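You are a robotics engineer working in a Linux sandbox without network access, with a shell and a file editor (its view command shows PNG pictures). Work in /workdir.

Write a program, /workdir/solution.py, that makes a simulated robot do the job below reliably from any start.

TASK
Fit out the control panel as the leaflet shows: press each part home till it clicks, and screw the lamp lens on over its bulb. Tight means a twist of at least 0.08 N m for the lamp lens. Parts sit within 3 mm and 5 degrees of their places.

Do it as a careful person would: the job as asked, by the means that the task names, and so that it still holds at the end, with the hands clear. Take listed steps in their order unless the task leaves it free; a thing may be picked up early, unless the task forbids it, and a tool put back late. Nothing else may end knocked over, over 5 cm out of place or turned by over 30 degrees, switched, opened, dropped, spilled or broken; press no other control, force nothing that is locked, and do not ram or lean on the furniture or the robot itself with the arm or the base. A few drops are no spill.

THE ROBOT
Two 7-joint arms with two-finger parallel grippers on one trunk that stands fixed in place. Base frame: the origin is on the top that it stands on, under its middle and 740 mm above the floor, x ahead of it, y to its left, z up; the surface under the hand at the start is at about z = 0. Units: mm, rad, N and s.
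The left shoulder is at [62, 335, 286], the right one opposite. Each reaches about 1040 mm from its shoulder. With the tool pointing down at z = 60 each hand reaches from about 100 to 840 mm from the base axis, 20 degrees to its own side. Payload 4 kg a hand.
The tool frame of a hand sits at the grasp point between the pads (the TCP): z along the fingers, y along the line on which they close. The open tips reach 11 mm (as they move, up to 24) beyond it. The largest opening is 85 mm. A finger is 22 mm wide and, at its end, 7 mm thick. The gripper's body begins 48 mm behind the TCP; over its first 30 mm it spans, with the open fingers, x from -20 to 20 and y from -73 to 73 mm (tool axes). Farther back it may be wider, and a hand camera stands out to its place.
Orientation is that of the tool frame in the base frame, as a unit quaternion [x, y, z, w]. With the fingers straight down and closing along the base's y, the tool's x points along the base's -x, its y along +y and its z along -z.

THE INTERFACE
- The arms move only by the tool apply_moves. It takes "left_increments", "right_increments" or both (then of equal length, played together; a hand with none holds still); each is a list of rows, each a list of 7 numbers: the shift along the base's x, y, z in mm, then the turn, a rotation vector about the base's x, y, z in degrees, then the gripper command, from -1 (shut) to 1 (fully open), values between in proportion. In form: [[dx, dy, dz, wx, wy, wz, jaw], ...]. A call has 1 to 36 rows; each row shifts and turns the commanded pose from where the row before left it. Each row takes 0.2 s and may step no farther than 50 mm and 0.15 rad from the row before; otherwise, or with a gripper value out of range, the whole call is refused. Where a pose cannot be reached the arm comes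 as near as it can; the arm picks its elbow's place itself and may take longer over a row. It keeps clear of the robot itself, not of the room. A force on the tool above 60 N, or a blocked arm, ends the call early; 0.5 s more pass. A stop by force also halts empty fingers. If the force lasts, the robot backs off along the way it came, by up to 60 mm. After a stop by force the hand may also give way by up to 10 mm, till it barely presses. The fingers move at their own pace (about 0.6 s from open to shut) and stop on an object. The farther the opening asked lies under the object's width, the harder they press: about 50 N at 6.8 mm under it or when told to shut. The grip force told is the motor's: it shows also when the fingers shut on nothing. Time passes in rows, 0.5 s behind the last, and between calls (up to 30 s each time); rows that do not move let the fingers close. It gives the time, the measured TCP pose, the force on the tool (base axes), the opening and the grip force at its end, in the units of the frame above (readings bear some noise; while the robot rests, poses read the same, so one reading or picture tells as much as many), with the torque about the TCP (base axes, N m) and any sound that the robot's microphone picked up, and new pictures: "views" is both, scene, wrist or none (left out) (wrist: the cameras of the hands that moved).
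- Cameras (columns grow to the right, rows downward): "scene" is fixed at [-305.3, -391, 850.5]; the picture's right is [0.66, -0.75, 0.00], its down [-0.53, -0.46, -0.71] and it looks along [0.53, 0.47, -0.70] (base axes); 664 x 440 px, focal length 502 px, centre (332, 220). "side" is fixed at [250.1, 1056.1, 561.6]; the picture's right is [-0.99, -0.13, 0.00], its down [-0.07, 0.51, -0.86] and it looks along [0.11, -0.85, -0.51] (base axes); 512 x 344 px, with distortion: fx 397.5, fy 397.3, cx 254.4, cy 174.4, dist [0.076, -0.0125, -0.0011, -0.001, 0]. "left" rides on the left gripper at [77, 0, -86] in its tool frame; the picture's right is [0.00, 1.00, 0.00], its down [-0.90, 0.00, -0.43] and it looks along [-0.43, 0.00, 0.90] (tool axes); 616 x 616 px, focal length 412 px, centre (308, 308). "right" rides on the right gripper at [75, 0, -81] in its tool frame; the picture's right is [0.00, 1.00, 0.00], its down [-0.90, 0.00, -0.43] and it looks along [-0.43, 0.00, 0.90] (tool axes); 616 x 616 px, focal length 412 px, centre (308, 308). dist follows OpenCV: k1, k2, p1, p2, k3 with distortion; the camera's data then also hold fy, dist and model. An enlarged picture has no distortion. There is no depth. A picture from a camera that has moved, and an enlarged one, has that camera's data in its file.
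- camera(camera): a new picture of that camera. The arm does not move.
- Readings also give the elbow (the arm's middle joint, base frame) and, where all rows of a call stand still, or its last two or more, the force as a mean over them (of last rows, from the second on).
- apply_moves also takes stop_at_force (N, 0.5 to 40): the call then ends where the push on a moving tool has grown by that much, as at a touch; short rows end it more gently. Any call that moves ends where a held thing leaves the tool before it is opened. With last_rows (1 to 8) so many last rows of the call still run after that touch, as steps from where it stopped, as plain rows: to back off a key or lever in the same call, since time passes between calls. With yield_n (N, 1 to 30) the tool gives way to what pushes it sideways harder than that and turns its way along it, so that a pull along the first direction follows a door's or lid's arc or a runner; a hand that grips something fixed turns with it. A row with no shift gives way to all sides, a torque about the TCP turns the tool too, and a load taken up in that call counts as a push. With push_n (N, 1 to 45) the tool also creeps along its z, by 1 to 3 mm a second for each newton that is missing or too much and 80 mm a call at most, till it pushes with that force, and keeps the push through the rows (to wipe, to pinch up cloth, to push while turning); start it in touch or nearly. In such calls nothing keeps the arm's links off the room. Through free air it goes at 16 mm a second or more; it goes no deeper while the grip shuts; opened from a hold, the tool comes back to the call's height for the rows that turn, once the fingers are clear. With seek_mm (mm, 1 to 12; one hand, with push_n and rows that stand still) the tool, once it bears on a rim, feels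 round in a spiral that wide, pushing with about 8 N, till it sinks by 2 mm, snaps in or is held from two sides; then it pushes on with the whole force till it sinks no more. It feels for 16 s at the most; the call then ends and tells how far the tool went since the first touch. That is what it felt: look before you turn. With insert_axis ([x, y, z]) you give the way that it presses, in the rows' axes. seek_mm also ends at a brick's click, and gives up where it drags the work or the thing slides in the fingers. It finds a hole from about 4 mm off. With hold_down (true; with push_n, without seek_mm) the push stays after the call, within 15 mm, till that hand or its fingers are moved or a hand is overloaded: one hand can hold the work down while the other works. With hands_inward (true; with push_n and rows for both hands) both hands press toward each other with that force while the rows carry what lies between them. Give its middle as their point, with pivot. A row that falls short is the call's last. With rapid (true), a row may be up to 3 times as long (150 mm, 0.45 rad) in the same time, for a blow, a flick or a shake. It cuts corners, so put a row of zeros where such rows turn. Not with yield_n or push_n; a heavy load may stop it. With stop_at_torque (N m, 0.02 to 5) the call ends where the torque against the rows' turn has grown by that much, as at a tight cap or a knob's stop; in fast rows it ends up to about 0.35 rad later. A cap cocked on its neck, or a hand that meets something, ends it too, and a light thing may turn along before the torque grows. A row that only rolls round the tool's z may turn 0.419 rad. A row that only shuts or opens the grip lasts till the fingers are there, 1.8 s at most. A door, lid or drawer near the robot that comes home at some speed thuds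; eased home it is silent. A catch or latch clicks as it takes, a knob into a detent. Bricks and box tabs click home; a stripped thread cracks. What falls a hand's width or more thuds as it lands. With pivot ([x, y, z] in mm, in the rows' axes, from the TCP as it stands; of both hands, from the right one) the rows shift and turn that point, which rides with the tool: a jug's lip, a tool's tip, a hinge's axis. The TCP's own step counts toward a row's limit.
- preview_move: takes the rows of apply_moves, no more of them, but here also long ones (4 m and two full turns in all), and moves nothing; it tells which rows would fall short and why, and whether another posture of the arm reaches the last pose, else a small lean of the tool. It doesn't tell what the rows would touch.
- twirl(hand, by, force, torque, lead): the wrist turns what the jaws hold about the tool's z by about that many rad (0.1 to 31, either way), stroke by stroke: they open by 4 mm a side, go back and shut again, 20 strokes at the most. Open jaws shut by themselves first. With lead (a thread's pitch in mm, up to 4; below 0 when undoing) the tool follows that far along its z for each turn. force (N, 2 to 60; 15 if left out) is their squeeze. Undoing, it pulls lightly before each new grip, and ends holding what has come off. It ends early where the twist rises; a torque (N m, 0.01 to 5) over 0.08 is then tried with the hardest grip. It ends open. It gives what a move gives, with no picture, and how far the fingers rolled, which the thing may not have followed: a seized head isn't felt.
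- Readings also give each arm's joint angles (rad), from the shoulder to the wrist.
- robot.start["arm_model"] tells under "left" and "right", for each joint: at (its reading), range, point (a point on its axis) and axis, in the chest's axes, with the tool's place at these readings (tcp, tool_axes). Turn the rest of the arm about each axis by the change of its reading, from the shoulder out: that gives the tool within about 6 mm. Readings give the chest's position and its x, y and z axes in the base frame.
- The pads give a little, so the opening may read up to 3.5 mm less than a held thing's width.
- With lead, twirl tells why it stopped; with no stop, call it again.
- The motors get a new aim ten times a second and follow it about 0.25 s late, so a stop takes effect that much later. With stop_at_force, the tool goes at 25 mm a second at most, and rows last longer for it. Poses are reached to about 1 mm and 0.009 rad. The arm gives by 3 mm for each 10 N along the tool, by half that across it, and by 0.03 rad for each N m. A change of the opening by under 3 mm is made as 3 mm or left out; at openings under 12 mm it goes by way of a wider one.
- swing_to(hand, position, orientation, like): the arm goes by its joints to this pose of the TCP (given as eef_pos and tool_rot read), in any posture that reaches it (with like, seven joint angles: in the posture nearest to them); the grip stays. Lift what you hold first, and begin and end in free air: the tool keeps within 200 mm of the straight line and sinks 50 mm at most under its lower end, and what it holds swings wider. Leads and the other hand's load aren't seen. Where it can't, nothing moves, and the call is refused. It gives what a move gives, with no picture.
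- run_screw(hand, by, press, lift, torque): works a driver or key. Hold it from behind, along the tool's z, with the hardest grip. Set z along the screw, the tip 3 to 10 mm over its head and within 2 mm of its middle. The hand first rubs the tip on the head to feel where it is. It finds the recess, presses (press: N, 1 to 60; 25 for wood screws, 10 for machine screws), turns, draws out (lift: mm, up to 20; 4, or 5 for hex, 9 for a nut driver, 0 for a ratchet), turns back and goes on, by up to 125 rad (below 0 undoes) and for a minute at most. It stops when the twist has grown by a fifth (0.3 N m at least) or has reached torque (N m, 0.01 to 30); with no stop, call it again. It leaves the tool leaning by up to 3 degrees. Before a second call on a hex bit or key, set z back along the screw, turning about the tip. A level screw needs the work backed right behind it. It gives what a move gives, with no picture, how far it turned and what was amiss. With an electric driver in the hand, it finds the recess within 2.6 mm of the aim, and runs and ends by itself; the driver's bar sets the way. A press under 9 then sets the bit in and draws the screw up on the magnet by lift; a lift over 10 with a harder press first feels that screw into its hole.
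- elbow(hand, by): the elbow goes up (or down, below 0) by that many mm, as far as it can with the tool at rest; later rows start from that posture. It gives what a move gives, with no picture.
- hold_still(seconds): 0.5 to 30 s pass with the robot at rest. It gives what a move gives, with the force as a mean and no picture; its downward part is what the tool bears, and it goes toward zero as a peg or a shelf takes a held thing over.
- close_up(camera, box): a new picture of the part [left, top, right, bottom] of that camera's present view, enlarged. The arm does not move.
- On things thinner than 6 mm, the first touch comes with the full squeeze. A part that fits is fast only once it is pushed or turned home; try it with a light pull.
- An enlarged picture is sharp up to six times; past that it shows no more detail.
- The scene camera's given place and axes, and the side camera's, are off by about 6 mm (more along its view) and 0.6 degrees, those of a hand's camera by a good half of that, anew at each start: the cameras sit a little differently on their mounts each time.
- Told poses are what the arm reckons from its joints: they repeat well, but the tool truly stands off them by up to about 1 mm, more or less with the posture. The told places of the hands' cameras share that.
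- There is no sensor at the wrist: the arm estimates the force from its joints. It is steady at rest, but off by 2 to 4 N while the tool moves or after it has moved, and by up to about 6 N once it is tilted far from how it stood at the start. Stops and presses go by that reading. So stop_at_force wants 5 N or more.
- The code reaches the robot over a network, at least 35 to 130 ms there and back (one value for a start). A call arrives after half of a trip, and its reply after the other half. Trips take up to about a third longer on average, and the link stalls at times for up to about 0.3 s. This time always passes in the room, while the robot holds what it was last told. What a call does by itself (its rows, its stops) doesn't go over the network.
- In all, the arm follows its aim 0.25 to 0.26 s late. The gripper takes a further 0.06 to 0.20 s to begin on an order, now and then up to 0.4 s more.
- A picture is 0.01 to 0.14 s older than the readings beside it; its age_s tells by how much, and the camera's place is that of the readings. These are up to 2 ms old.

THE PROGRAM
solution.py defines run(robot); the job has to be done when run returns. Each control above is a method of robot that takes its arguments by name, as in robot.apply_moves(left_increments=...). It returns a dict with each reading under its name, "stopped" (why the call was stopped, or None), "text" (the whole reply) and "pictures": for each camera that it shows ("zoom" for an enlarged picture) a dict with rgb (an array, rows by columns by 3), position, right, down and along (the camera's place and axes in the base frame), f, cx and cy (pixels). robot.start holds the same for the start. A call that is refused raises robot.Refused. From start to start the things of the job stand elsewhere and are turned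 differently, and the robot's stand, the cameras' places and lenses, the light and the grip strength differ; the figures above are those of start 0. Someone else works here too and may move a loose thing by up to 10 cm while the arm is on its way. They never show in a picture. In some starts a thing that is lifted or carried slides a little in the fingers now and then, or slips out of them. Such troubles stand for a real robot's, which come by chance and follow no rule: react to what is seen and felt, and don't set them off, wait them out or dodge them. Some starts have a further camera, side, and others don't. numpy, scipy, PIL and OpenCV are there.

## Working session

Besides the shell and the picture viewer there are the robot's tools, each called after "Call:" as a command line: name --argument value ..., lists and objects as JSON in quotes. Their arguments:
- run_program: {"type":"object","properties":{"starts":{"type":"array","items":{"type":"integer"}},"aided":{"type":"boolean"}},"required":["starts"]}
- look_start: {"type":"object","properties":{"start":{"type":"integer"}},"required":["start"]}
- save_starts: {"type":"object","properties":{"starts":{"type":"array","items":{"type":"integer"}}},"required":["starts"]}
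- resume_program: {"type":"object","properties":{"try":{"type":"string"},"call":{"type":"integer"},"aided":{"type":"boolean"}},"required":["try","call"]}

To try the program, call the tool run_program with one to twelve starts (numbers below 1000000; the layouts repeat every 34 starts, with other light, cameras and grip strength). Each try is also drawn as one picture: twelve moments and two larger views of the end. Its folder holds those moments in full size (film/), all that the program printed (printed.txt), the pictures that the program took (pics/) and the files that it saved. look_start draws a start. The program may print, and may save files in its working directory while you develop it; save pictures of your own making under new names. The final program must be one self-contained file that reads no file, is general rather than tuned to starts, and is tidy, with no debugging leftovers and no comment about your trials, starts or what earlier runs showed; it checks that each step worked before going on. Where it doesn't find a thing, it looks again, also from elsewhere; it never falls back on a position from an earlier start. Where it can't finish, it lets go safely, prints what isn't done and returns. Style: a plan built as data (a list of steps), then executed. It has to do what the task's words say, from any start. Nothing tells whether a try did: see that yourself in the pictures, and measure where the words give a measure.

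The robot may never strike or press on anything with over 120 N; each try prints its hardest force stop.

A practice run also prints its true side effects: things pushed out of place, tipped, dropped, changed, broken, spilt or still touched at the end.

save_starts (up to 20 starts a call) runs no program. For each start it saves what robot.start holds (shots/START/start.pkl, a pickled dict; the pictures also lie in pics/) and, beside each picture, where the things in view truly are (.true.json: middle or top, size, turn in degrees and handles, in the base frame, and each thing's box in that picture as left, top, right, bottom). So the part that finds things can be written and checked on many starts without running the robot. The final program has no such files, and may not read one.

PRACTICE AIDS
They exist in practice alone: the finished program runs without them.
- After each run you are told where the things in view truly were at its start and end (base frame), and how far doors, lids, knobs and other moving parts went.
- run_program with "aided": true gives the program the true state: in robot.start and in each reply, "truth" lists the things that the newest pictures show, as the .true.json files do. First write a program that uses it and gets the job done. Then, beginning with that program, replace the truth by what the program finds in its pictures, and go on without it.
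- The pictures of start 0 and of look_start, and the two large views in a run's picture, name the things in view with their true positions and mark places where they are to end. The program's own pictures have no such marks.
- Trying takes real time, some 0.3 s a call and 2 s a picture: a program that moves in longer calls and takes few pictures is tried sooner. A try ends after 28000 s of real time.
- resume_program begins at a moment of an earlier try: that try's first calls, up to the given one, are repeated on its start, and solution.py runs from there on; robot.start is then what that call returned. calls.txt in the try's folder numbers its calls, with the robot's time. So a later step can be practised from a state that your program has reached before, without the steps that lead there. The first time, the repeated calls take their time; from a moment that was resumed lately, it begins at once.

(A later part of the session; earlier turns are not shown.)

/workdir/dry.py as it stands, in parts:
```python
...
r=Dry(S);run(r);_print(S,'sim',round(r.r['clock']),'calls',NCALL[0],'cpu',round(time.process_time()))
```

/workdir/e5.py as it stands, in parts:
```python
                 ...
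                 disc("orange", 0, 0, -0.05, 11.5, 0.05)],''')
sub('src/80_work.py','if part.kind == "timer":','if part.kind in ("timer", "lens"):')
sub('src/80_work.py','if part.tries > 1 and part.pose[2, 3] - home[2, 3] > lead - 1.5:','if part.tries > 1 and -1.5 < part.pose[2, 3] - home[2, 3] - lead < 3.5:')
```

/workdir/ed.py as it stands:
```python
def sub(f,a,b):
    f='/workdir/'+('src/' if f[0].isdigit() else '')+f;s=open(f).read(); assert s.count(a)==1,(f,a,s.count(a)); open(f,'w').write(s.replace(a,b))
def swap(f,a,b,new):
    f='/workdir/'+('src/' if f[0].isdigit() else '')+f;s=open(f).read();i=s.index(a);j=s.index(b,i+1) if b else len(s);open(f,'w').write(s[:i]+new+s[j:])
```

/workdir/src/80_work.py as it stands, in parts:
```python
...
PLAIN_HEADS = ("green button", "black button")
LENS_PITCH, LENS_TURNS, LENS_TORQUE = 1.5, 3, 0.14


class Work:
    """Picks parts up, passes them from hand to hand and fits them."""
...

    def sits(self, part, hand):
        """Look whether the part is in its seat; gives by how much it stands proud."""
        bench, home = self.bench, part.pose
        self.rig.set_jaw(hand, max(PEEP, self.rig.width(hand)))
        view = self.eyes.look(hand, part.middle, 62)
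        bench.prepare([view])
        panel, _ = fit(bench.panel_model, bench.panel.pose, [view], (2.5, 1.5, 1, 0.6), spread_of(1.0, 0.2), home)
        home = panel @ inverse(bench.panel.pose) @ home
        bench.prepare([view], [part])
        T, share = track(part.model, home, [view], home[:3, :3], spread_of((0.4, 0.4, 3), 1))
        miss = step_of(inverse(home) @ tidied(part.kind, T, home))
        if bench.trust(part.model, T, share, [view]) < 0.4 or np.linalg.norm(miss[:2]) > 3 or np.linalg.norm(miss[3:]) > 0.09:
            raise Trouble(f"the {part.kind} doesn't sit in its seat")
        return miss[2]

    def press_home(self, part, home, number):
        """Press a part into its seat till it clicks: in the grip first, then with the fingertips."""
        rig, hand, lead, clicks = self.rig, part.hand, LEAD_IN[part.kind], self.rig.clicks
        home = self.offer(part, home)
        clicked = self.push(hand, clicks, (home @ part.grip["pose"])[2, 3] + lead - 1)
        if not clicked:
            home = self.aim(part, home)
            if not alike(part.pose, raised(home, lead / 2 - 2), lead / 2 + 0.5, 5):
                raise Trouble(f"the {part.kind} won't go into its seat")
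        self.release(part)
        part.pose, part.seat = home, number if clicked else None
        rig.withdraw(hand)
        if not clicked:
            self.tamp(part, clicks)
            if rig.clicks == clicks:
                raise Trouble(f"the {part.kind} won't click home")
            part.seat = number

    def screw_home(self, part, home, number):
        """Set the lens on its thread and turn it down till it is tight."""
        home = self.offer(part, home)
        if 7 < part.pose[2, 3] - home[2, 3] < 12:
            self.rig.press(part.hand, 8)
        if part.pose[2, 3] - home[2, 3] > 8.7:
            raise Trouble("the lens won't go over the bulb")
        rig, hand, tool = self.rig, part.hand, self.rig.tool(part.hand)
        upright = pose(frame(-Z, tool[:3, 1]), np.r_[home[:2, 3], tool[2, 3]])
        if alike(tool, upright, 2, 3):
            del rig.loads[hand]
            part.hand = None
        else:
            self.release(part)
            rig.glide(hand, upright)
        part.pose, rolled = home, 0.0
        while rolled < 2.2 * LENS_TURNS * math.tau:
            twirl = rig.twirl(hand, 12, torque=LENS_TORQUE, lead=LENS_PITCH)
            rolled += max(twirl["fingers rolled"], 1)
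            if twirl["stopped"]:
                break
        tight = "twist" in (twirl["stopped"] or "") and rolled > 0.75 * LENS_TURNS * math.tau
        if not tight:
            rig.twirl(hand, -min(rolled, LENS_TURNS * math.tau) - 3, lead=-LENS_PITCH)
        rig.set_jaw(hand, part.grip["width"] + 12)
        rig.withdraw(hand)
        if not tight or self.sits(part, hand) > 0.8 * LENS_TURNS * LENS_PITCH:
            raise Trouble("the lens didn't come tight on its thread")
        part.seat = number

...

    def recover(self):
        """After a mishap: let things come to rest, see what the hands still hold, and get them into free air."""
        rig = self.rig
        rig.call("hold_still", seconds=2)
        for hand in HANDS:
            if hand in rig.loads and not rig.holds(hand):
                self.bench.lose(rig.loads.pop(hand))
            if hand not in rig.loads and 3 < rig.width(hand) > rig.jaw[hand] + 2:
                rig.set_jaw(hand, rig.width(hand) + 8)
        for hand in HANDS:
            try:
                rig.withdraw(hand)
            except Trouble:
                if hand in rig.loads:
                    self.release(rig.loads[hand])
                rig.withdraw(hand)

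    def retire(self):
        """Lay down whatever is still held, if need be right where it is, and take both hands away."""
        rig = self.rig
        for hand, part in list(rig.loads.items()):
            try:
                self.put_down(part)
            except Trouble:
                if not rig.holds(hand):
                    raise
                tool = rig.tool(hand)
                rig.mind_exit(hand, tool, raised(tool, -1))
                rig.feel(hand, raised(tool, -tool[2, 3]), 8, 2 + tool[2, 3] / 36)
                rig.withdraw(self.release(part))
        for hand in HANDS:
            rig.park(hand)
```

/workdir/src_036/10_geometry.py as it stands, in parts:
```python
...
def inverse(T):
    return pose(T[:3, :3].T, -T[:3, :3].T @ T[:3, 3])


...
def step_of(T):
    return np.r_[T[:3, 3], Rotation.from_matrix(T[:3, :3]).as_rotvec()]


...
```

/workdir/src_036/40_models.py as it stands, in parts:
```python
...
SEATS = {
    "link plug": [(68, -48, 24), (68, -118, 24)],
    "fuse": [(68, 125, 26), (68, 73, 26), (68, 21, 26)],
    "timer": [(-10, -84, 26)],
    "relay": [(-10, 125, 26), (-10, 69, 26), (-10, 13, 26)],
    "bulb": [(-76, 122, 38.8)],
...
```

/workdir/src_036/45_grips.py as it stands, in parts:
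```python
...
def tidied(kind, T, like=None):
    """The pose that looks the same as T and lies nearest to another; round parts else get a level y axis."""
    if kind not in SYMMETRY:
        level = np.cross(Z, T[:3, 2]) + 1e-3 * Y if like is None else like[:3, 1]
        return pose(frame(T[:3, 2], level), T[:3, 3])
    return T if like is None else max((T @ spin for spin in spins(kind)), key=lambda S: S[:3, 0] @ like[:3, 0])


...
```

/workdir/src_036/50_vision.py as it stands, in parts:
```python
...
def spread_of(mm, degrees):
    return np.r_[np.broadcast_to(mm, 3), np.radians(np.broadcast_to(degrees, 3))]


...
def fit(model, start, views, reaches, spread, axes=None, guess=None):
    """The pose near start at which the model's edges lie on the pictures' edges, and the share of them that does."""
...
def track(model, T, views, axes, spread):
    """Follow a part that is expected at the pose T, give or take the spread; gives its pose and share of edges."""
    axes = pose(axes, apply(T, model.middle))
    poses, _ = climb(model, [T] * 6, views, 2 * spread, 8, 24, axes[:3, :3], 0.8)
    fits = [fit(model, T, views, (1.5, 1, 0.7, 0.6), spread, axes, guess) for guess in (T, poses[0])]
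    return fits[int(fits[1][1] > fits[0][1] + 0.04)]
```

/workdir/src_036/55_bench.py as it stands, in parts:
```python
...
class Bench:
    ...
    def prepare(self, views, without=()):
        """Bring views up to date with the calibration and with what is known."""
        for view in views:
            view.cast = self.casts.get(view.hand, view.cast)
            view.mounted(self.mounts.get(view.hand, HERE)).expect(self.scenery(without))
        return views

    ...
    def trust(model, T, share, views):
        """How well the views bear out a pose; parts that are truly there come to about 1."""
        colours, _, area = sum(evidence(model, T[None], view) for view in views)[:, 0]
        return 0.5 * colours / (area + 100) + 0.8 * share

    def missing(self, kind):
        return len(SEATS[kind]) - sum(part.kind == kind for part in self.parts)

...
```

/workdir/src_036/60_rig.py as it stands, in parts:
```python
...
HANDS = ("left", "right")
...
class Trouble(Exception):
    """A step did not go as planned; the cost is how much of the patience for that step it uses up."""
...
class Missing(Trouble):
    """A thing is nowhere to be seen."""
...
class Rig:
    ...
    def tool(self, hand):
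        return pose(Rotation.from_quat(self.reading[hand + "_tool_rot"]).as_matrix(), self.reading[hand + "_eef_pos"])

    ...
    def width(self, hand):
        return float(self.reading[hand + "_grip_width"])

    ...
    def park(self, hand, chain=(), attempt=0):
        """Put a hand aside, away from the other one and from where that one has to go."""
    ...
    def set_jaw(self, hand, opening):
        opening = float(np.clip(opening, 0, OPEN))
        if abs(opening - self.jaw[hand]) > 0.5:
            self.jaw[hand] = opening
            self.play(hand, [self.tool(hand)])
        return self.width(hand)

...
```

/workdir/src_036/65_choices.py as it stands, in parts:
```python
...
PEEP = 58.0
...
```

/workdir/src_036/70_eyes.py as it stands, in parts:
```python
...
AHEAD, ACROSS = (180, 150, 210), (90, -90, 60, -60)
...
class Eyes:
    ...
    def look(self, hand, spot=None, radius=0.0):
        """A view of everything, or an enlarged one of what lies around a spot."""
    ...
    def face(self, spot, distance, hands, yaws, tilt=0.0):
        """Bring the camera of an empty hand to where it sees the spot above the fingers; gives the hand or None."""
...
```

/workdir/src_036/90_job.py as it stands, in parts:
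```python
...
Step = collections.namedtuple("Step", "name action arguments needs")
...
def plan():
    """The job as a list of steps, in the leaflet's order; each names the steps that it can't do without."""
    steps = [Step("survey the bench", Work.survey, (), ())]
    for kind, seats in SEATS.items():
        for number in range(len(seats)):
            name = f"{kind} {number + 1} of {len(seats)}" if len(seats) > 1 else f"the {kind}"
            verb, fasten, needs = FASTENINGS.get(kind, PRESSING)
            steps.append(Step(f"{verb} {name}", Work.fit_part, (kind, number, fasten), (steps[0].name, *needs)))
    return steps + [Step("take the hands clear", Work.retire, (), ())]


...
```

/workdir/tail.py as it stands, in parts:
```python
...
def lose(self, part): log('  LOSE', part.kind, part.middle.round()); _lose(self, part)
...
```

```bash
cd /workdir && cat src/70_eyes.py src/55_bench.py
```

```text
# ---- Looking ---------------------------------------------------------------------------------------------------------

CLEAR_SIGHT = unit([-0.2, 0, 1])
AHEAD, ACROSS = (180, 150, 210), (90, -90, 60, -60)
FIRST_LOOKS = ((310, 110, (90, 135)), (330, 300, (180, 135)), (200, 0, (180, 90)))


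class Eyes:
    """Takes pictures with the hands' cameras and keeps the knowledge of the bench up to date."""

    def __init__(self, rig, bench):
        self.rig, self.bench, self.cameras = rig, bench, {}
        for hand in HANDS:
            view = View(rig.reading["pictures"][hand], hand, 1e3)
            self.cameras[hand] = Camera(inverse(rig.tool(hand)) @ view.told, view.f, view.centre, view.rgb)

    def look(self, hand, spot=None, radius=0.0):
        """A view of everything, or an enlarged one of what lies around a spot."""
        rig, camera = self.rig, self.cameras[hand]
        rig.call("hold_still", seconds=0.5)
        box, distance = np.r_[0, 0, camera.size], 480.0
        if spot is not None:
            standing = rig.tool(hand) @ camera.pose @ self.bench.mounts[hand]
            pixel, distance = camera.project(apply(camera.pose @ inverse(standing), spot))
            half = int(np.clip(radius * camera.f / distance, 52, camera.size.min() / 2))
            pixel = np.clip(pixel.round(), half, camera.size - half)
            box = np.r_[pixel - half, pixel + half]
        view = View(rig.robot.close_up(camera=hand, box=[int(side) for side in box])["pictures"]["zoom"], hand, distance)
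        view.robot = screens(rig.own_blocks())
        return view

    def face(self, spot, distance, hands, yaws, tilt=0.0):
        """Bring the camera of an empty hand to where it sees the spot above the fingers; gives the hand or None."""
        options, fixed, hands = [], self.rig.fixed(), [hand for hand in hands if hand not in self.rig.loads]
        for lean in (tilt, tilt - 35, tilt + 25):
            for hand, yaw in itertools.product(hands, yaws):
                R = turn(Z, yaw) @ DOWN @ turn(Y, -lean)
                tool = pose(R, spot - R @ (self.cameras[hand].eye + distance * CLEAR_SIGHT))
                free = clearance(placed(tool, self.rig.hand_blocks(hand)), np.vstack([fixed, LOW_AIR]), 30)[0] > 25
                if free and self.in_sight(spot, tool, hand) and (best := self.rig.posture_for(hand, [tool], fixed)):
                    options.append((best[0] + max(-SIDE[hand] * tool[1, 3], 0) / 100, hand, tool))
            if options:
                break
        for _, hand, tool in sorted(options, key=lambda option: option[0])[:2]:
            try:
                self.rig.visit(hand, [tool])
                self.rig.set_jaw(hand, OPEN)
                other = self.rig.body(OTHER[hand], self.rig.joints(OTHER[hand]))
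                if clearance(other, rod(spot, tool[:3, 3], 1)[None], 100)[0] < 0.25 * distance:
                    self.rig.park(OTHER[hand])
                return hand
            except Trouble:
                continue
        return None

    def in_sight(self, spot, tool, hand):
        """Whether neither the leaflet nor the robot's stand would hide the spot."""
        eye = apply(tool, self.cameras[hand].eye)
        tall = np.vstack([TRUNK, self.rig.columns] + [thing.blocks for thing in self.bench.furniture[:1]])
        return clearance(rod(eye, spot + 45 * unit(eye - spot), 1)[None], tall, 1)[0] > 0

    def find_panel(self):
        views = []
        for x, y, yaws in FIRST_LOOKS:
            for hand in HANDS:
                if self.face(np.array([x, SIDE[hand] * y, 0.0]), 480, [hand], [SIDE[hand] * yaw for yaw in yaws]):
                    views.append(self.look(hand))
            if views and self.bench.find_panel(views):
                return views
        raise Missing("the panel is nowhere to be seen")

    def sweep(self, stations):
        """Views of places on the bench, each given with the camera's distance, the hand's yaws and its tilt."""
        views = []
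        for place, distance, yaws, tilt in stations:
            if hand := self.face(place, distance, HANDS, yaws, tilt):
                views.append(self.look(hand))
        return views

    def stations(self, places, distance, yaws, tilt=0.0):
        """Stations for a sweep over places that are given from the panel's middle."""
        return [(apply(self.bench.panel.pose, (x, y, 0)), distance, yaws, tilt) for x, y in places]

    def overview(self):
        stations = []
        for s in (1, -1):
            stations += self.stations([(150, s * 110), (-190, s * 150), (-190, s * 440), (110, s * 420)], 480, AHEAD)
            stations += self.stations([(-20, s * 400)], 480, ACROSS[:2])
        return stations

    def survey(self):
        """Find the panel, calibrate the cameras on it, and find the furniture and the parts."""
        bench = self.bench
        views = self.find_panel()
        for hand in HANDS:
            s = SIDE[hand]
            for x, y, yaw in ((0, 0, s * 90), (-20, s * 70, 180), (0, -s * 20, -s * 90)):
                if self.face(apply(bench.panel.pose, (x, y, 20)), 300, [hand], (yaw, yaw - 25, yaw + 25)):
                    views.append(self.look(hand))
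        bench.calibrate(views)
        views += self.sweep(self.overview())
        bench.find_furniture(views)
        self.confirm(bench.find_parts(views))

    def confirm(self, finds):
        """Take a close look at the best of some faint finds, and add those that prove to be missing parts."""
        bench, tried = self.bench, []
        for part in finds:
            fresh = all(np.linalg.norm(part.middle - place) > 20 for kind, place in tried if kind == part.kind)
            if len(tried) < 6 and fresh and bench.missing(part.kind) and bench.plausible(part):
                tried.append((part.kind, part.middle))
                if view := self.study(part, []):
                    T, share = pinpoint(part.model, part.pose, bench.prepare([view]))
                    part.pose = tidied(part.kind, bench.settled(part, T, view.eye))
                    if bench.trust(part.model, T, share, [view]) + share > PROOF and bench.plausible(part):
                        bench.adopt(part)
                    else:
                        bench.refuted.append(tried[-1])

    def tours(self):
        """Sweeps for a search: around the leads, in the panel, over the whole bench, and from ever other sides."""
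        leads, self.bench.leads = self.bench.leads[-2:], []
        yield [(lead, 330, yaws, 0) for lead in leads for yaws in (AHEAD + (0,), ACROSS, (135, -135, 45, -45))]
        yield [station for yaws in (AHEAD, (90, 60), (-90, -60)) for station in self.stations([(0, 80), (0, -80)], 250, yaws)]
        yield self.overview() + self.stations([(0, 0)], 400, AHEAD)
        rows = [[(x, y) for y in range(-540, 541, 216)] for x in (190, -30, -230)]
        for yaws, tilt in ((AHEAD, 0), (ACROSS, 15), ((135, -135, 0), 25)):
            yield self.stations(rows[0] + rows[1][::-1] + rows[2], 330, yaws, tilt)

    def search(self, kinds):
        """Look till no part of these kinds is missing, or there is nowhere left to look."""
        for stations in self.tours():
            if not any(map(self.bench.missing, kinds)):
                break
            if views := self.sweep(stations):
                self.bench.review(views)
                self.confirm(self.bench.find_parts(views))

    def study(self, part, seen):
        """A close view of a part from above, from a side that the views so far lack; or None."""
        ways = [np.degrees(np.arctan2(*(view.eye - part.middle)[1::-1])) + 180 for view in seen]
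        yaws = sorted(range(0, 360, 45), key=lambda yaw: sum(math.cos(math.radians(yaw - way)) for way in ways))
        for distance, choice in itertools.product((230, 320), (yaws[:3], yaws)):
            if hand := self.face(part.middle, distance, HANDS, choice):
                return self.look(hand, part.middle, part.model.radius + 30)
        return None
# ---- The bench -------------------------------------------------------------------------------------------------------

BENCH_LOW, BENCH_HIGH = np.array([-395.0, -648.0]), np.array([410.0, 648.0])
HERE = np.eye(4)
MARGIN = 0.8
PROOF = 1.52
TOP = block((350, 0, -100), (1600, 2800, 200))
# Beside the panel's origin: the wall, and what may stand on the neighbours' benches.
SURROUNDINGS = np.array([block((620, 0, 500), (400, 2800, 1000))]
                        + [block((100, s * 1000, 65), (1200, 680, 130)) for s in (-1, 1)]
                        + [block((350, s * 1000, 140), (500, 680, 280)) for s in (-1, 1)])
UNSEEN = np.array([block((350, 0, 30), (1000, 2400, 60)), block((700, 0, 140), (520, 1300, 290)),
                   block((900, 0, 500), (360, 2400, 1000))])


class Thing:
    """Something on the bench. A part also has a record: how often it was tried and shifted, and the margin that
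    the fingers keep from its surroundings."""

    def __init__(self, kind, model, T):
        self.kind, self.model, self.pose = kind, model, T
        self.seat = self.hand = self.grip = None
        self.tries, self.shifts, self.margin, self.certain = 0, 0, MARGIN, False

    @property
    def middle(self):
        return apply(self.pose, self.model.middle)

    @property
    def blocks(self):
        return placed(self.pose, self.model.blocks)


def flat_poses(xs, ys, yaws):
    grid = grid_of(xs, ys, np.radians(yaws)).reshape(-1, 3)
    return poses_of(Rotation.from_rotvec(grid * Z).as_matrix(), grid * [1, 1, 0])


class Bench:
    """What is known of the bench: the panel, the furniture around it and the parts."""

    def __init__(self):
        self.models = {kind: Model(solids, 120 if kind == "bulb" else 240, "button" in kind)
                       for kind, solids in part_solids().items()}
        self.panel_model = Model(panel_solids(), 1000)
        self.panel, self.furniture, self.parts, self.lost, self.leads, self.refuted = None, [], [], [], [], []
        self.mounts = {hand: np.eye(4) for hand in HANDS}
        self.casts = {hand: np.zeros(2) for hand in HANDS}

    def things(self, without=()):
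        return [thing for thing in [self.panel] + self.furniture + self.parts if thing and thing not in without]

    def obstacles(self, without=()):
        return np.vstack([thing.blocks for thing in self.things(without) if not thing.hand])

    def room(self):
        """Everything that the arms must keep clear of."""
        if not self.furniture:
            return np.vstack([TOP, UNSEEN])
        return np.vstack([TOP, placed(self.panel.pose, SURROUNDINGS), self.obstacles()])

    def seat(self, kind, number):
        return self.panel.pose @ shift(*SEATS[kind][number])

    def vacancy(self, kind):
        """The first seat for this kind of part that is still empty."""
        taken = [part.seat for part in self.parts if part.kind == kind]
        return self.seat(kind, min(set(range(len(SEATS[kind]))) - set(taken)))

    def loose(self, kind=None):
        return [part for part in self.parts if part.seat is None and kind in (None, part.kind)]

    def in_panel(self, part):
        return not part.hand and (np.abs(apply(inverse(self.panel.pose), part.middle)[:2]) < (118, 165)).all()

    def lose(self, part):
        """Forget a part, but not where to begin looking for it."""
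        self.parts.remove(part)
        self.lost.append(part)
        self.leads.append(part.middle * [1, 1, 0])

    def adopt(self, part):
        """Add a part; if it was lost at this place, it keeps its record."""
        for old in self.lost:
            if old.kind == part.kind and np.linalg.norm(old.middle - part.middle) < 20:
                part.tries, part.shifts, part.margin = old.tries, old.shifts, old.margin
        self.parts.append(part)

    def refute(self, part):
        """Forget a part, and ask for better proof before believing in one at its place again."""
        self.refuted.append((part.kind, part.middle))
        self.lose(part)

    def scenery(self, without=()):
        if self.panel:
            top = [box("wood", *(BENCH_LOW + BENCH_HIGH) / 2, -30, (*(BENCH_HIGH - BENCH_LOW), 30))], self.panel.pose
        else:
            top = [box("wood", 330, 0, -30, (700, 1000, 30))], HERE
        return [top] + [(thing.model.solids, thing.pose) for thing in self.things(without)]

    def prepare(self, views, without=()):
        """Bring views up to date with the calibration and with what is known."""
        for view in views:
            view.cast = self.casts.get(view.hand, view.cast)
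            view.mounted(self.mounts.get(view.hand, HERE)).expect(self.scenery(without))
        return views

    def guess_casts(self, views):
        """Take for each camera the colour cast at which its pictures hold both much wood and much grey."""
        a, b = np.round(100 * np.array(COLOURS["wood"][:2])).astype(int)
        for hand in {view.hand for view in self.prepare(views)}:
            hues = np.vstack([view.hues(view.label != UNKNOWN) for view in views if view.hand == hand])
            counts = cv2.GaussianBlur(np.histogram2d(*hues.T, np.arange(-0.305, 0.6, 0.01))[0], (0, 0), 2.5)
            both = counts[:-a, :-b] * counts[a:, b:]
            self.casts[hand] = np.array(np.unravel_index(both.argmax(), both.shape)) / 100 - 0.3

    def refine_casts(self, views):
        """Measure the colour cast of each camera on the panel's grey."""
        for hand in {view.hand for view in self.prepare(views)}:
            hues = np.vstack([view.hues(view.label == MATERIALS.index("grey")) for view in views if view.hand == hand])
            for tolerance in (0.12, 0.1, 0.08):
                alike = hues[np.linalg.norm(hues - self.casts[hand], axis=1) < tolerance]
                if len(alike) > 2000:
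                    self.casts[hand] = np.median(alike, axis=0)

    def find_panel(self, views):
        self.panel = None
        self.guess_casts(views)
        self.prepare(views)
        model, poses = self.panel_model, flat_poses(np.arange(200, 451, 14), np.arange(-400, 401, 14), (-12, 0, 12))
        poses, _ = climb(model, best_poses(model, poses, views, 12), views, spread_of((8, 8, 0), (0, 0, 5)), keep=0.7)
        if max(self.panel_in(view, poses[0])[1] for view in views) > 0.5:
            self.panel = Thing("panel", model, poses[0])
        return self.panel

    def panel_in(self, view, T):
        """The panel's pose as one view has it, and the share of its edges that show."""
        if evidence(self.panel_model, T[None], view)[2, 0] < 15000:
            return T, 0
        poses, _ = climb(self.panel_model, [T] * 5, [view], spread_of((6, 6, 10), (0.3, 0.3, 1)), 11, 24, keep=0.8)
        return fit(self.panel_model, poses[0], [view], (3, 2, 1.5, 1), spread_of(10, 1))

    def calibrate(self, views):
        """Find the panel's exact pose together with the true places of the hands' cameras."""
        T, used, found = self.panel.pose, [], []
        for view in self.prepare(views, [self.panel]):
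            seen, share = self.panel_in(view, T)
            if share > 0.5:
                used.append(view)
                found.append(find_edges(self.panel_model, seen, view, 1))
        if any(sum(view.hand == hand for view in used) < 2 for hand in HANDS):
            raise Missing("the cameras don't show the panel well enough")
        for view in used:
            view.mounted(HERE)
        self.panel.pose, state = adjust(found, used, T, T, spread_of((30, 30, 1.5), (0.1, 0.1, 10)),
                                        (30, 10, 3, 1, 0.5, 0.3, 0.3), mounts=True)
        self.mounts = {"left": nudge(state[-12:-6]), "right": nudge(state[-6:])}
        self.refine_casts(used)

    def find_furniture(self, views):
        """The leaflet behind the panel and the wooden holder on either side of it."""
        self.furniture = []
        self.prepare(views)
        for kind, solids, xs, ys in (("leaflet", leaflet_solids(), (120, 260), (-160, 160)),
                                     ("holder", holder_solids(140), (-160, 120), (230, 450)),
                                     ("holder", holder_solids(124), (-120, 160), (-450, -230))):
            model = Model(solids, 500)
            poses = self.panel.pose @ flat_poses(np.arange(*xs, 12), np.arange(*ys, 12), (-16, -8, 0, 8, 16))
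            near = self.best_views(views, model, self.panel.pose @ shift(np.mean(xs), np.mean(ys)), 5)
            poses, _ = climb(model, best_poses(model, poses, near, 24), near, spread_of((9, 9, 0), (0, 0, 4)), 10, keep=0.8)
            T = poses[0]
            for step in (4, 3, 1.2):
                poses = T @ flat_poses(step * np.arange(-8, 9), step * np.arange(-8, 9), step * np.arange(-2, 2.1, 0.4))
                colours, edges, _ = sum(evidence(model, poses, view) for view in views[-12:])
                T = poses[np.argmax(edges + colours / 30)]
            T, share = fit(model, T, views[-12:], (3, 2, 1.5), spread_of((5, 5, 0.1), (0.05, 0.05, 3)))
            if kind == "leaflet" and share < 0.4:
                raise Missing("the leaflet can't be made out")
            self.furniture.append(Thing(kind, model, T))

    @staticmethod
    def best_views(views, model, T, count):
        """The views that show most of a thing at this pose, with different directions preferred."""
        middle = apply(T, model.middle)
        ways = unit([view.eye - middle for view in views])
        points = apply(T, model.points[::4]) * [1, 1, 0] + Z * np.maximum(apply(T, model.points[::4])[:, 2:], 3)
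        shown = np.array([view.lookup(points)[1].mean() for view in views])
        merit = shown ** 3 * [view.f / np.linalg.norm(view.eye - middle) for view in views] * (shown > 0.25)
        chosen = []
        while len(chosen) < count and merit.max() > 0:
            chosen.append(views[merit.argmax()])
            way, merit[merit.argmax()] = ways[merit.argmax()], 0
            merit *= np.clip(np.linalg.norm(ways - way, axis=1) / 0.5, 0.3, 1)
        return chosen

    def blobs(self, kind, views, count):
        """Places where the views agree on the colour of this kind of part."""
        model, step = self.models[kind], 4.0
        xs, ys = (np.arange(low, high, step) for low, high in zip(BENCH_LOW, BENCH_HIGH - 40))
        grid = apply(self.panel.pose, grid_of(xs, ys, model.size.min() * 0.7 + np.array([0, 13, 26])))
        total, seen = np.zeros((2, *grid.shape[:-1]), np.float32)
        for view in views:
            gain = FAVOUR[MATERIALS.index(model.solids[0].material), 2:4].max(0).take(view.tone) - view.usual
            width = max(3, round(0.6 * np.median(model.size) * view.scale))
            pixel, shown = view.lookup(grid)
            total += shown * np.maximum(cv2.blur(np.maximum(gain, -0.6), (width, width)), -0.5)[pixel]
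            seen += shown
        mean = total / (seen + 0.7)
        level, mean, places = mean.argmax(2), mean.max(2), []
        while len(places) < count and mean.max() > 0.15:
            i, j = np.unravel_index(mean.argmax(), mean.shape)
            places.append(grid[i, j, level[i, j]])
            mean[np.linalg.norm(grid[:, :, 0, :2] - places[-1][:2], axis=2) < max(14, 0.75 * model.radius)] = 0
        return places

    @staticmethod
    def trust(model, T, share, views):
        """How well the views bear out a pose; parts that are truly there come to about 1."""
        colours, _, area = sum(evidence(model, T[None], view) for view in views)[:, 0]
        return 0.5 * colours / (area + 100) + 0.8 * share

    def missing(self, kind):
        return len(SEATS[kind]) - sum(part.kind == kind for part in self.parts)

    def comb(self, kind, views, count):
        """Places in the panel and on the holders where the outline of this kind of part shows best."""
        model, seeds = self.models[kind], []
        for thing in [self.panel] + [thing for thing in self.furniture if thing.kind == "holder"]:
            step = 1.5 + model.radius / 10
            xs, ys, _ = (np.arange(low - 8, high + 8, step) for low, high in zip(thing.model.low, thing.model.high))
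            spots = grid_of(xs, ys, [0]).reshape(-1, 3)
            for solid in thing.model.solids:
                over = (np.abs(spots - solid.block[:3]) < (solid.high - solid.low) / 2 + 2)[:, :2].all(1)
                spots[over, 2] = np.maximum(spots[over, 2], solid.high[2])
            spots = apply(thing.pose, spots + Z * model.size.min() / 2)
            for tile in np.array_split(spots, 1 + len(spots) // 1500):
                near = self.best_views(views, model, pose(None, tile.mean(0)), 3)
                turns = np.array([turn(Z, yaw) @ turn(Y, 90) for yaw in range(0, 360, 30)])
                if near:
                    poses = centred(model, np.tile(turns, (len(tile), 1, 1)), tile.repeat(len(turns), 0))
                    poses, scores = climb(model, best_poses(model, poses, near, 25), near, spread_of(2.5, 12), 6, 16)
                    seeds += [(score / len(near), apply(T, model.middle)) for score, T in zip(scores, poses)]
        places = []
        for _, place in sorted(seeds, key=lambda seed: -seed[0]):
            if len(places) < count and all(np.linalg.norm(place - other) > model.radius for other in places):
                places.append(place)
        return places

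    def plausible(self, part):
        """Whether a part rests on something without being inside it, or in the shade under the leaflet."""
        x, y, _ = apply(inverse(self.furniture[0].pose), part.middle)
        if x > 25 and abs(y) < 205:
            return False
        others = self.things([part])
        hard = np.vstack([thing.blocks for thing in others if thing.kind not in ("leaflet", "holder")])
        lowest = apply(part.pose, part.model.corners)[:, 2].min()
        touch = clearance(part.blocks, np.vstack([thing.blocks for thing in others]), 10)[0]
        return clearance(part.blocks[:1], hard, 1)[0] > -4 and min(lowest, touch) < 5

    def ground(self, points):
        """The height of the wide, level face that lies under each point."""
        levels = np.zeros(len(points))
        for thing in [self.panel] + self.furniture[1:]:
            local = apply(inverse(thing.pose), points)
            for solid in thing.model.solids:
                if (solid.high - solid.low)[:2].prod() > 5000:
                    over = (np.abs(local - solid.block[:3]) < solid.block[12:15] - 2)[:, :2].all(1)
                    over &= local[:, 2] > solid.high[2] - 6
                    levels[over] = np.maximum(levels[over], apply(thing.pose, solid.high)[2])
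        return levels

    def settled(self, part, T, eye):
        """Views leave the distance in doubt: the pose slid along the line of sight onto the ground, if it lies there."""
        way, corners = unit(eye - apply(T, part.model.middle)), apply(T, part.model.corners)
        lowest = (corners[:, 2] - self.ground(corners)).min()
        down = shift(*-way * lowest / max(way[2], 0.5)) @ T
        free = lowest < 0 or clearance(placed(down, part.model.blocks[:1]), self.obstacles([part]), 1)[0] > -1
        return down if abs(lowest) < 8 and free else T

    def review(self, views):
        """Forget the loose parts that fresh views don't show where they were."""
        self.prepare(views, self.loose())
        for part in self.loose():
            around = part.middle + grid_of((-15, 0, 15), (-15, 0, 15), [15])
            near = [view for view in self.best_views(views, part.model, part.pose, 3) if view.lookup(around)[1].all()]
            if near and not part.hand:
                poses, _ = climb(part.model, [part.pose] * 3, near, spread_of(2, 4), 5, 16)
                if self.trust(part.model, *sharpen(part.model, poses[:1], near), near) < 0.45:
                    self.lose(part)

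    def find_parts(self, views):
        """Add the parts that the views show and that are not known yet; the plainest colours come last.
        Gives the finds that were too faint to be added."""
        self.prepare(views)
        plain, faint = ("timer", "fuse", "black button", "bulb"), []
        for kinds, search, least in ((("relay", "red button", "lens", "link plug", "green button"), self.blobs, 0.65),
                                     (plain[:2], self.blobs, 0.7), (plain[2:], self.blobs, 0.85), (plain, self.comb, 0.6)):
            found = []
            for kind in filter(self.missing, kinds):
                model = self.models[kind]
                for place in search(kind, views, self.missing(kind) + 3):
                    near = self.best_views(views, model, pose(None, place - model.middle), 4)
                    if near:
                        T, share = locate(model, place, near)
                        trust = self.trust(model, T, share, near) - 0.1 * (len(near) < 2)
                        found.append((trust, Thing(kind, model, tidied(kind, T))))
            for trust, part in sorted(found, key=lambda entry: -entry[0]):
                doubt = any(kind == part.kind and np.linalg.norm(place - part.middle) < 20 for kind, place in self.refuted)
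                if trust > least + 0.4 * doubt and self.missing(part.kind) and self.plausible(part):
                    self.adopt(part)
                    for view in views:
                        view.draw(part.model.solids, part.pose)
                elif trust > 0.5 and not doubt:
                    faint.append((trust, part))
            for view in views:
                view.explain()
        return [part for _, part in sorted(faint, key=lambda entry: -entry[0])]
```

```bash
cd /workdir && cat tail.py; cat rep.py; sed -n 1,40p src/10_geometry.py; ls runs/040_start2029/pics | tail -5
```

```text
# ---- dev tail ----
import pickle, time, traceback, os, functools
np.set_printoptions(legacy="1.25", precision=2, suppress=True, linewidth=220)
def angle_between(a, b): return math.degrees(math.acos(np.clip(unit(a) @ unit(b), -1, 1)))
LOGF = open('log.txt', 'w', buffering=1)
_print = print
def log(*a): _print(*a, file=LOGF)
NT = [0]
def print(*a):
    NT[0] += 1; log('!!!', *a)
    if a[0].startswith(('Not done', 'The panel')): _print(a[0][:400], '| troubles', NT[0] - 1, 'calls', NCALL[0])
_call = Rig.call
NCALL = [0]; TRUTH = {}; NV = [0]; WORK = []
NAME={'porcelain fuse':'fuse','link plug':'link plug','blue relay':'relay','brake timer':'timer','pilot bulb':'bulb','lamp lens':'lens','green button head':'green button','black button head':'black button','red button head':'red button'}
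def call(self, control, **k):
    try: r = _call(self, control, **k)
    except Trouble as e:
        log('  REFUSED', control, k.get('hand'), np.array(k.get('like', 0)), str(e)[-80:]); raise
    NCALL[0] += 1
    if NCALL[0] > 1400: raise SystemExit('call cap')
    if control != 'hold_still' or r.get('heard'):
        h = k.get('hand') or ('left' if 'left_increments' in k else 'right')
        rows = np.array(k.get(h + '_increments', np.zeros((0, 7))))
        extra = {a: b for a, b in k.items() if 'increments' not in a and a not in ('hand', 'like', 'position', 'orientation', 'insert_axis')}
        want = ''
        if len(rows): want = f'd{rows[:, :3].sum(0).round(1)} n{len(rows)} jaw{(rows[-1, 6] + 1) * 42.6:.0f}'
        log(f"  [{NCALL[0]} {r['clock']:.0f}s] {control[:5]} {h} {want} {extra or ''} -> {self.tool(h)[:3, 3].round(1)} F{self.force(h).round(0)} w{self.width(h):.1f}/{r[h + '_finger_force']:.0f} {(r['stopped'] or '')[:110].replace('the force on the tool changed by as much as was asked', 'TOUCH')} {[(a, r[a]) for a in r if a not in self.robot.start and a != 'truth' and 'allow a turn' not in a and 'mean force' not in a and 'stopped' not in a] or ''}")
    if any('out of reach' in a for a in r): log('   JOINTS', self.joints('left'), self.joints('right'))
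    checkpoint(self)
    return r
def checkpoint(rig):
    if WORK: pickle.dump((state_of(WORK[0].bench), rig.jaw, rig.exits, rig.barred, {k: v for k, v in rig.reading.items() if k not in ('pictures', 'truth', 'text')}), open(f'ck/{NCALL[0]}.pkl', 'wb'))
Rig.call = call
_look = Eyes.look
def look(self, hand, spot=None, radius=0.0):
    cu = self.rig.robot.close_up
    class Spy:
        def __getattr__(s, n): return getattr(rob, n)
        def close_up(s, **k): r = cu(**k); TRUTH['now'] = r.get('truth') or []; return r
    rob = self.rig.robot; self.rig.robot = Spy()
    try: v = _look(self, hand, spot, radius)
    finally: self.rig.robot = rob
    NCALL[0] += 1; NV[0] += 1; v.number = NV[0]; v.truth = TRUTH['now']
    c = v.sharp
    pickle.dump(dict(rgb=cv2.imencode('.png', c.rgb)[1], told=v.told, f=c.f, centre=c.centre, hand=hand, distance=v.f / v.scale, robot=self.rig.own_blocks(), tools={h: self.rig.tool(h) for h in HANDS}, state=state_of(self.bench), spot=spot, truth=v.truth, call=NCALL[0]), open(f'v{NV[0]:03d}.pkl', 'wb'))
    log(f'  view {NV[0]} {hand} {None if spot is None else spot.round()}')
    return v
Eyes.look = look
def truth_of(part):
    c = apply(part.pose, (part.model.low + part.model.high) / 2)
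    o = [t for t in TRUTH.get('now', []) if NAME.get(t['name']) == part.kind]
    if not o: return ''
    t = min(o, key=lambda t: np.linalg.norm(c - t['centre']))
    return f"TRUTH off {(c - t['centre']).round(1)} tilt {angle_between(part.pose[:3, 2], Z):.0f}/{t['tilt']}"
def state_of(b):
    return dict(panel=b.panel and b.panel.pose, mounts=b.mounts, casts=b.casts, furniture=[(f.kind, f.pose) for f in b.furniture], parts=[(p.kind, p.pose, p.seat, p.hand, p.grip) for p in b.parts], leads=b.leads)
def overlay(view, items):
    im = view.sharp.rgb.copy()
    for model, T in items:
        p, _ = outline(model, T, view); uv = view.sharp.project(apply(T, p))[0]
        for q in uv: cv2.circle(im, (int(q[0] * 8), int(q[1] * 8)), 7, (255, 0, 255), -1, cv2.LINE_AA, 3)
    return im
LAST = {}
_trust = Bench.trust
def trust(model, T, share, views):
    t = _trust(model, T, share, views); LAST.update(trust=t, share=share, T=T, views=views, model=model); LAST.setdefault('all', []).append((t, share, model, T)); return t
Bench.trust = staticmethod(trust)
def wrap(name, cls=None):
    cls = cls or Work; f = getattr(cls, name)
    @functools.wraps(f)
    def g(self, part, *a, **k):
        old = part.pose; LAST.pop('trust', None); r = 'RAISED'
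        if name in ('pick_up', 'pass_over', 'put_down', 'tamp', 'drag', 'make_room'): log(f' > {name} {part.kind} {part.middle.round()} {part.hand}')
        try: r = f(self, part, *a, **k); return r
        finally:
            if name in ('inspect', 'inspect_held', 'sits') and 'trust' in LAST:
                vs = LAST['views']; T = LAST['T']
                log(f"  {name} {part.kind} v{[v.number for v in vs]} trust {LAST['trust']:.2f} share {LAST['share']:.2f} moved {(apply(T, part.model.middle) - apply(old, part.model.middle)).round(1)} turned {turn_between(old, tidied(part.kind, T, old)):.1f} {truth_of(part)} {'' if r is None else r if isinstance(r, str) else round(r, 1)}")
                for v in vs: cv2.imwrite(f'o{v.number:03d}.jpg', overlay(v, [(part.model, T)])[..., ::-1])
            if name == 'grasp': log(f"  grasp {part.kind} {a[0]} w{a[1]['width']:.0f} merit {a[1]['merit']:.2f} fits {a[1]['fits']} slant {slant_of(self.rig.tool(a[0])):.0f} {r}")
            if name == 'aim' and not isinstance(r, str): log(f"  aim {part.kind} shift {(r[:3, 3] - a[0][:3, 3]).round(1)} tool {(r @ part.grip['pose'])[:3, 3].round(1)} slant {slant_of(part.grip['pose']):.0f}")
    setattr(cls, name, g)
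for _n in ('inspect', 'inspect_held', 'sits', 'pick_up', 'pass_over', 'put_down', 'tamp', 'grasp', 'aim', 'drag', 'make_room'): wrap(_n)
_fp = Bench.find_parts
def find_parts(self, views):
    old = list(self.parts); LAST['all'] = []; t0 = time.process_time(); r = _fp(self, views)
    tr = lambda p: max([e[0] for e in LAST['all'] if e[2] is p.model and np.linalg.norm(e[3][:3, 3] - p.pose[:3, 3]) < 0.1] or [0])
    log(f'  find_parts v{views[0].number}-{views[-1].number} {time.process_time() - t0:.0f}s', '; '.join(f'{p.kind} {p.middle.round()} {tr(p):.2f}' for p in self.parts if p not in old), 'MISSING', [k for k in SEATS if self.missing(k)], 'FAINT', [(p.kind, *p.middle.round()) for p in r if self.missing(p.kind)][:8])
    return r
_cf = Eyes.confirm
def confirm(self, finds):
    old = list(self.bench.parts); LAST['all'] = []; _cf(self, finds)
    if LAST['all']: log('  confirm', [(round(e[0], 2), round(e[1], 2)) for e in LAST['all']], [(p.kind, *p.middle.round()) for p in self.bench.parts if p not in old])
Eyes.confirm = confirm
Bench.find_parts = find_parts
_lose = Bench.lose
def lose(self, part): log('  LOSE', part.kind, part.middle.round()); _lose(self, part)
Bench.lose = lose
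_carry = carry_out
def carry_out(work, step):
    log(f'===== {step.name} cpu {time.process_time():.0f} call {NCALL[0]}')
    try: return _carry(work, step)
    except Exception: log(traceback.format_exc()); raise
os.makedirs('ck', exist_ok=True)
RESUME = None
_init = Work.__init__
def init(w, robot):
    if RESUME:
        src, call = RESUME; now = robot.start; robot.start = pickle.load(open(f'/workdir/runs/{src}/start.pkl', 'rb'))
    pickle.dump(dict(robot.start), open('start.pkl', 'wb'))
    _init(w, robot); b = w.bench; WORK.append(w)
    if RESUME:
        c = call
        while not os.path.exists(f'/workdir/runs/{src}/ck/{c}.pkl'): c -= 1
        st, w.rig.jaw, w.rig.exits, w.rig.barred, *_ = pickle.load(open(f'/workdir/runs/{src}/ck/{c}.pkl', 'rb')); w.rig.reading = now; NCALL[0] = call
        b.panel = Thing('panel', b.panel_model, st['panel']); b.mounts = st['mounts']; b.casts = st['casts']; b.leads = st['leads']
        b.furniture = [Thing(k, Model(so, 500), t) for (k, t), so in zip(st['furniture'], (leaflet_solids(), holder_solids(140), holder_solids(124)))]
        for k, T, seat, hand, grip in st['parts']:
            p = Thing(k, b.models[k], T); p.seat, p.hand, p.grip = seat, hand, grip; b.parts.append(p)
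            if hand: w.rig.loads[hand] = p
Work.__init__ = init
_plan = plan
def plan():
    steps = _plan()
    if RESUME:
        b = WORK[0].bench; done = {(p.kind, p.seat) for p in b.parts}
        steps = [s for s in steps[1:] if s.arguments[:2] not in done]
    return steps
"""rep.py RUNPREFIX: troubles per try"""
import sys,glob,re,itertools
for f in sorted(glob.glob(f'/workdir/runs/{sys.argv[1]}*/log.txt')):
    L=open(f).read().split('\n');print('--',f.split('/')[3],'views',sum(l.startswith('  view') for l in L),[l for l in L if l.startswith('=====')][-1].split('cpu')[-1],
      'pass',sum(' > pass' in l for l in L),'put',sum(' > put' in l for l in L),'drag',sum(' > drag' in l for l in L),'tamp',sum(' > tamp' in l for l in L),'heard',{k:sum(k in l for l in L) for k in ('thud',"'pop")if any(k in l for l in L)})
    T=[(i+1,l[4:150]) for i,l in enumerate(L) if l.startswith('!!!') and 'fitted out' not in l]
    for k,g in itertools.groupby(T,key=lambda t:t[1]):
        g=list(g);print('   ',g[0][0],f'x{len(g)}' if len(g)>1 else '',k)
    for i,l in enumerate(L):
        if 'out of reach, app' in l: print('   ',i+1,'SHORT',l[l.index('(row'):][:90] if '(row' in l else l[-90:])
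        if 'passed its limit' in l: print('   ',i+1,'FORCE',l[:170])
"""Fits out the control panel in the leaflet's order.

The hands' cameras find the panel, calibrate themselves on it and find the loose parts by matching solid models to
the pictures. Each part is looked at from close by, picked up, passed to the other hand where it has to be stood
upright, measured in the fingers beside its seat and pressed in till it clicks; the lens is turned till it is tight.

The plan and its executor stand at the end of the file. Lengths are in mm, forces in N; poses are 4 x 4 matrices.
"""
import collections
import contextlib
import functools
import itertools
import math

import cv2
import numpy as np
from scipy.sparse.csgraph import dijkstra
from scipy.spatial import ConvexHull
from scipy.spatial.transform import Rotation


# ---- Poses -----------------------------------------------------------------------------------------------------------

X, Y, Z = np.eye(3)
SKEW = np.array([0.48, 0.6, 0.64])
DOWN = np.diag([-1.0, 1.0, -1.0])
RANDOM = np.random.default_rng(0)


def unit(v):
    v = np.asarray(v, float)
    return v / (np.linalg.norm(v, axis=-1, keepdims=True) + 1e-12)


def turn(axis, degrees):
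    return Rotation.from_rotvec(unit(axis) * math.radians(degrees)).as_matrix()


def pose(rotation=None, position=(0, 0, 0)):
    T = np.eye(4)
669_zoom.png
680_zoom.json
680_zoom.png
690_zoom.json
690_zoom.png
```

```bash
cd /workdir && cp -r src src_040 && cat > e1.py <<'E'
from ed import *
swap('80_work.py','    def sits(self, part, hand):','    def press_home(','''    def misfit(self, part, hand):
        """Look at a fitted part; gives the shift and the turn by which it is off its seat, or None if it isn't there."""
        bench, home = self.bench, part.pose
        self.rig.set_jaw(hand, max(PEEP, self.rig.jaw[hand]))
        view = self.eyes.look(hand, part.middle, 62)
        bench.prepare([view])
        panel, _ = fit(bench.panel_model, bench.panel.pose, [view], (2.5, 1.5, 1, 0.6), spread_of(1.0, 0.2), home)
        home = panel @ inverse(bench.panel.pose) @ home
        bench.prepare([view], [part])
        T, share = track(part.model, home, [view], home[:3, :3], spread_of((0.4, 0.4, 3), 1))
        if bench.trust(part.model, T, share, [view]) < 0.4:
            return None
        return step_of(inverse(home) @ tidied(part.kind, T, home))

    def sits(self, part, hand, proud):
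        """Whether a part is seen straight in its seat, and standing no more than so much proud of it."""
        miss = self.misfit(part, hand)
        return miss is not None and np.linalg.norm(miss[:2]) <= 3 and miss[2] <= proud and np.linalg.norm(miss[3:]) <= 0.09

''')
E
cat ed.py; grep -n "PEEP" src/*.py | head -3
```

```text
def sub(f,a,b):
    f='/workdir/'+('src/' if f[0].isdigit() else '')+f;s=open(f).read(); assert s.count(a)==1,(f,a,s.count(a)); open(f,'w').write(s.replace(a,b))
def swap(f,a,b,new):
    f='/workdir/'+('src/' if f[0].isdigit() else '')+f;s=open(f).read();i=s.index(a);j=s.index(b,i+1) if b else len(s);open(f,'w').write(s[:i]+new+s[j:])
src/65_choices.py:7:PEEP = 58.0
src/65_choices.py:135:                peep = placed(chain[0], gripper_blocks(min(max(PEEP, grip["width"] + 16), OPEN)))
src/80_work.py:109:                rig.set_jaw(hand, max(PEEP, grip["width"] + 16))
```

```bash
cd /workdir && cat > e1.py <<'E'
from ed import *
swap('80_work.py','    def sits(self, part, hand):','    def press_home(','''    def misfit(self, part, hand):
        """Look at a fitted part; gives the shift and the turn by which it is off its seat, or None if it isn't there."""
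        bench, home = self.bench, part.pose
        self.rig.set_jaw(hand, max(PEEP, self.rig.width(hand)))
        view = self.eyes.look(hand, part.middle, 62)
        bench.prepare([view])
        panel, _ = fit(bench.panel_model, bench.panel.pose, [view], (2.5, 1.5, 1, 0.6), spread_of(1.0, 0.2), home)
        home = panel @ inverse(bench.panel.pose) @ home
        bench.prepare([view], [part])
        T, share = track(part.model, home, [view], home[:3, :3], spread_of((0.4, 0.4, 3), 1))
        if bench.trust(part.model, T, share, [view]) < 0.4:
            return None
        return step_of(inverse(home) @ tidied(part.kind, T, home))

''')
sub('80_work.py','''        if not tight or self.sits(part, hand) > 0.8 * LENS_TURNS * LENS_PITCH:
            raise Trouble("the lens didn't come tight on its thread")
''','''        if not tight or (miss := self.misfit(part, hand)) is None or miss[2] > 0.8 * LENS_TURNS * LENS_PITCH:
            raise Trouble("the lens didn't come tight on its thread")
        if np.linalg.norm(miss[:2]) > 3 or np.linalg.norm(miss[3:]) > 0.09:
            raise Trouble("the lens sits askew")
''')
sub('80_work.py','''    def recover(self):''','''    def look_over(self):
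        """See that the fitted parts are still there; one that looks from three sides don't show counts as lost."""
        bench = self.bench
        unseen = [part for part in bench.parts if part.seat is not None and part.kind != "bulb"]
        for yaws in (AHEAD, ACROSS[::2], ACROSS[1::2]):
            if not (hand := self.eyes.face(bench.panel.middle, 400, HANDS, yaws)):
                raise Missing("no hand gets a view of the panel")
            if not (unseen := [part for part in unseen if self.misfit(part, hand) is None]):
                break
        for part in unseen:
            bench.lose(part)
        if kinds := [kind for kind in SEATS if bench.missing(kind)]:
            raise Missing(f"a {kinds[0]} has come out of its seat")

    def recover(self):''')
sub('80_work.py','''        for hand in HANDS:
            rig.park(hand)''','''        for hand in HANDS:
            if rig.tool(hand)[2, 3] < CLEAR_HEIGHT:
                rig.park(hand)''')
sub('80_work.py','''LENS_PITCH, LENS_TURNS, LENS_TORQUE = 1.5, 3, 0.14
''','''LENS_PITCH, LENS_TURNS, LENS_TORQUE = 1.5, 3, 0.14
CLEAR_HEIGHT = 260
''')
sub('80_work.py','''and take both hands away."""''','''and get both hands well above the bench."""''')
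sub('90_job.py','''    return steps + [Step("take the hands clear", Work.retire, (), ())]''','''    steps.append(Step("look the panel over", Work.look_over, (), tuple(step.name for step in steps)))
    return steps + [Step("take the hands clear", Work.retire, (), ())]''')
s=open('tail.py').read().replace("'sits'","'misfit'").replace("else round(r, 1)}","else np.r_[r[:3], np.degrees(r[3:])].round(1)}");open('tail.py','w').write(s)
E
PYTHONPATH=. python3 e1.py && ./mk.sh tail.py && cat dry.py | head -80
```

```text
2739 solution.py
"""dry.py S [run/call]: whole job on a kinematic stand-in with vision stubbed out; logs to dry/S/log.txt"""
import sys,os,pickle,glob
S=int(sys.argv[1]);os.makedirs(f'/workdir/dry/{S}',exist_ok=True);os.chdir(f'/workdir/dry/{S}')
for _f in sorted(glob.glob('/workdir/src/*.py'))+['/workdir/tail.py','/workdir/fake.py']: exec(compile(open(_f).read(),_f,'exec'))
checkpoint=lambda rig:None
class Dry(Fake):
    held={}
    def apply_moves(s,**k):
        s.r=dict(s.r,heard=None,stopped=None);super().apply_moves(**k);w=WORK[0]
        for h in HANDS:
            if h+'_increments' not in k: continue
            if k[h+'_increments'][-1][6]>-1: s.held.pop(h,None)
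            elif h not in s.held and GRASP: s.held[h]=GRASP.pop()
            if h in s.held: s.r[h+'_grip_width']=s.held[h]
        if 'push_n' in k: s.r['heard']='snap'
        return s.r
    def twirl(s,hand,**k):
        s.held.pop(hand,None);s.r=dict(s.r,stopped='twist',**{'fingers rolled':18,hand+'_grip_width':43});return s.r
    def swing_to(s,*a,**k): s.r=dict(s.r,heard=None,stopped=None);return super().swing_to(*a,**k)
    def hold_still(s,seconds): s.r=dict(s.r,heard=None,stopped=None);return s.r
GRASP=[];_g=Work.grasp
def grasp(self,part,hand,grip,outer): GRASP[:]=[float(grip['width'])];return _g(self,part,hand,grip,outer)
Work.grasp=grasp
class V:
    number=0
    def __init__(s,T): s.eye=T[:3,3]
Eyes.look=lambda self,hand,*a:V(self.rig.tool(hand))
def _insp(self,part,views): part.pose=tidied(part.kind,self.bench.settled(part,part.pose,part.middle+200*Z))
Work.inspect=_insp
Work.inspect_held=lambda self,part,views:None
Work.aim=lambda self,part,home:home
Work.sits=lambda self,part,hand:0
Eyes.search=lambda self,kinds:None
def survey(w):
    B=w.bench
    if len(sys.argv)>2: st=pickle.load(open('/workdir/'+sys.argv[2],'rb'));st=st[0] if isinstance(st,tuple) else st;P,F,parts=st['panel'],st['furniture'],[p[:2] for p in st['parts']]
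    else: P,_,_,F,parts=pickle.load(open(f'/workdir/found_{S}.pkl','rb'))
    B.panel=Thing('panel',B.panel_model,P)
    B.furniture=[Thing(k,Model(so),t) for (k,t),so in zip(F,(leaflet_solids(),holder_solids(140),holder_solids(124)))]
    B.parts=[Thing(k,B.models[k],tidied(k,T)) for k,T in parts]
    if 'HOOK' in os.environ: exec(open('/workdir/'+os.environ['HOOK']).read(),globals(),dict(B=B,w=w))
Work.survey=survey
r=Dry(S);run(r);_print(S,'sim',round(r.r['clock']),'calls',NCALL[0],'cpu',round(time.process_time()))
```

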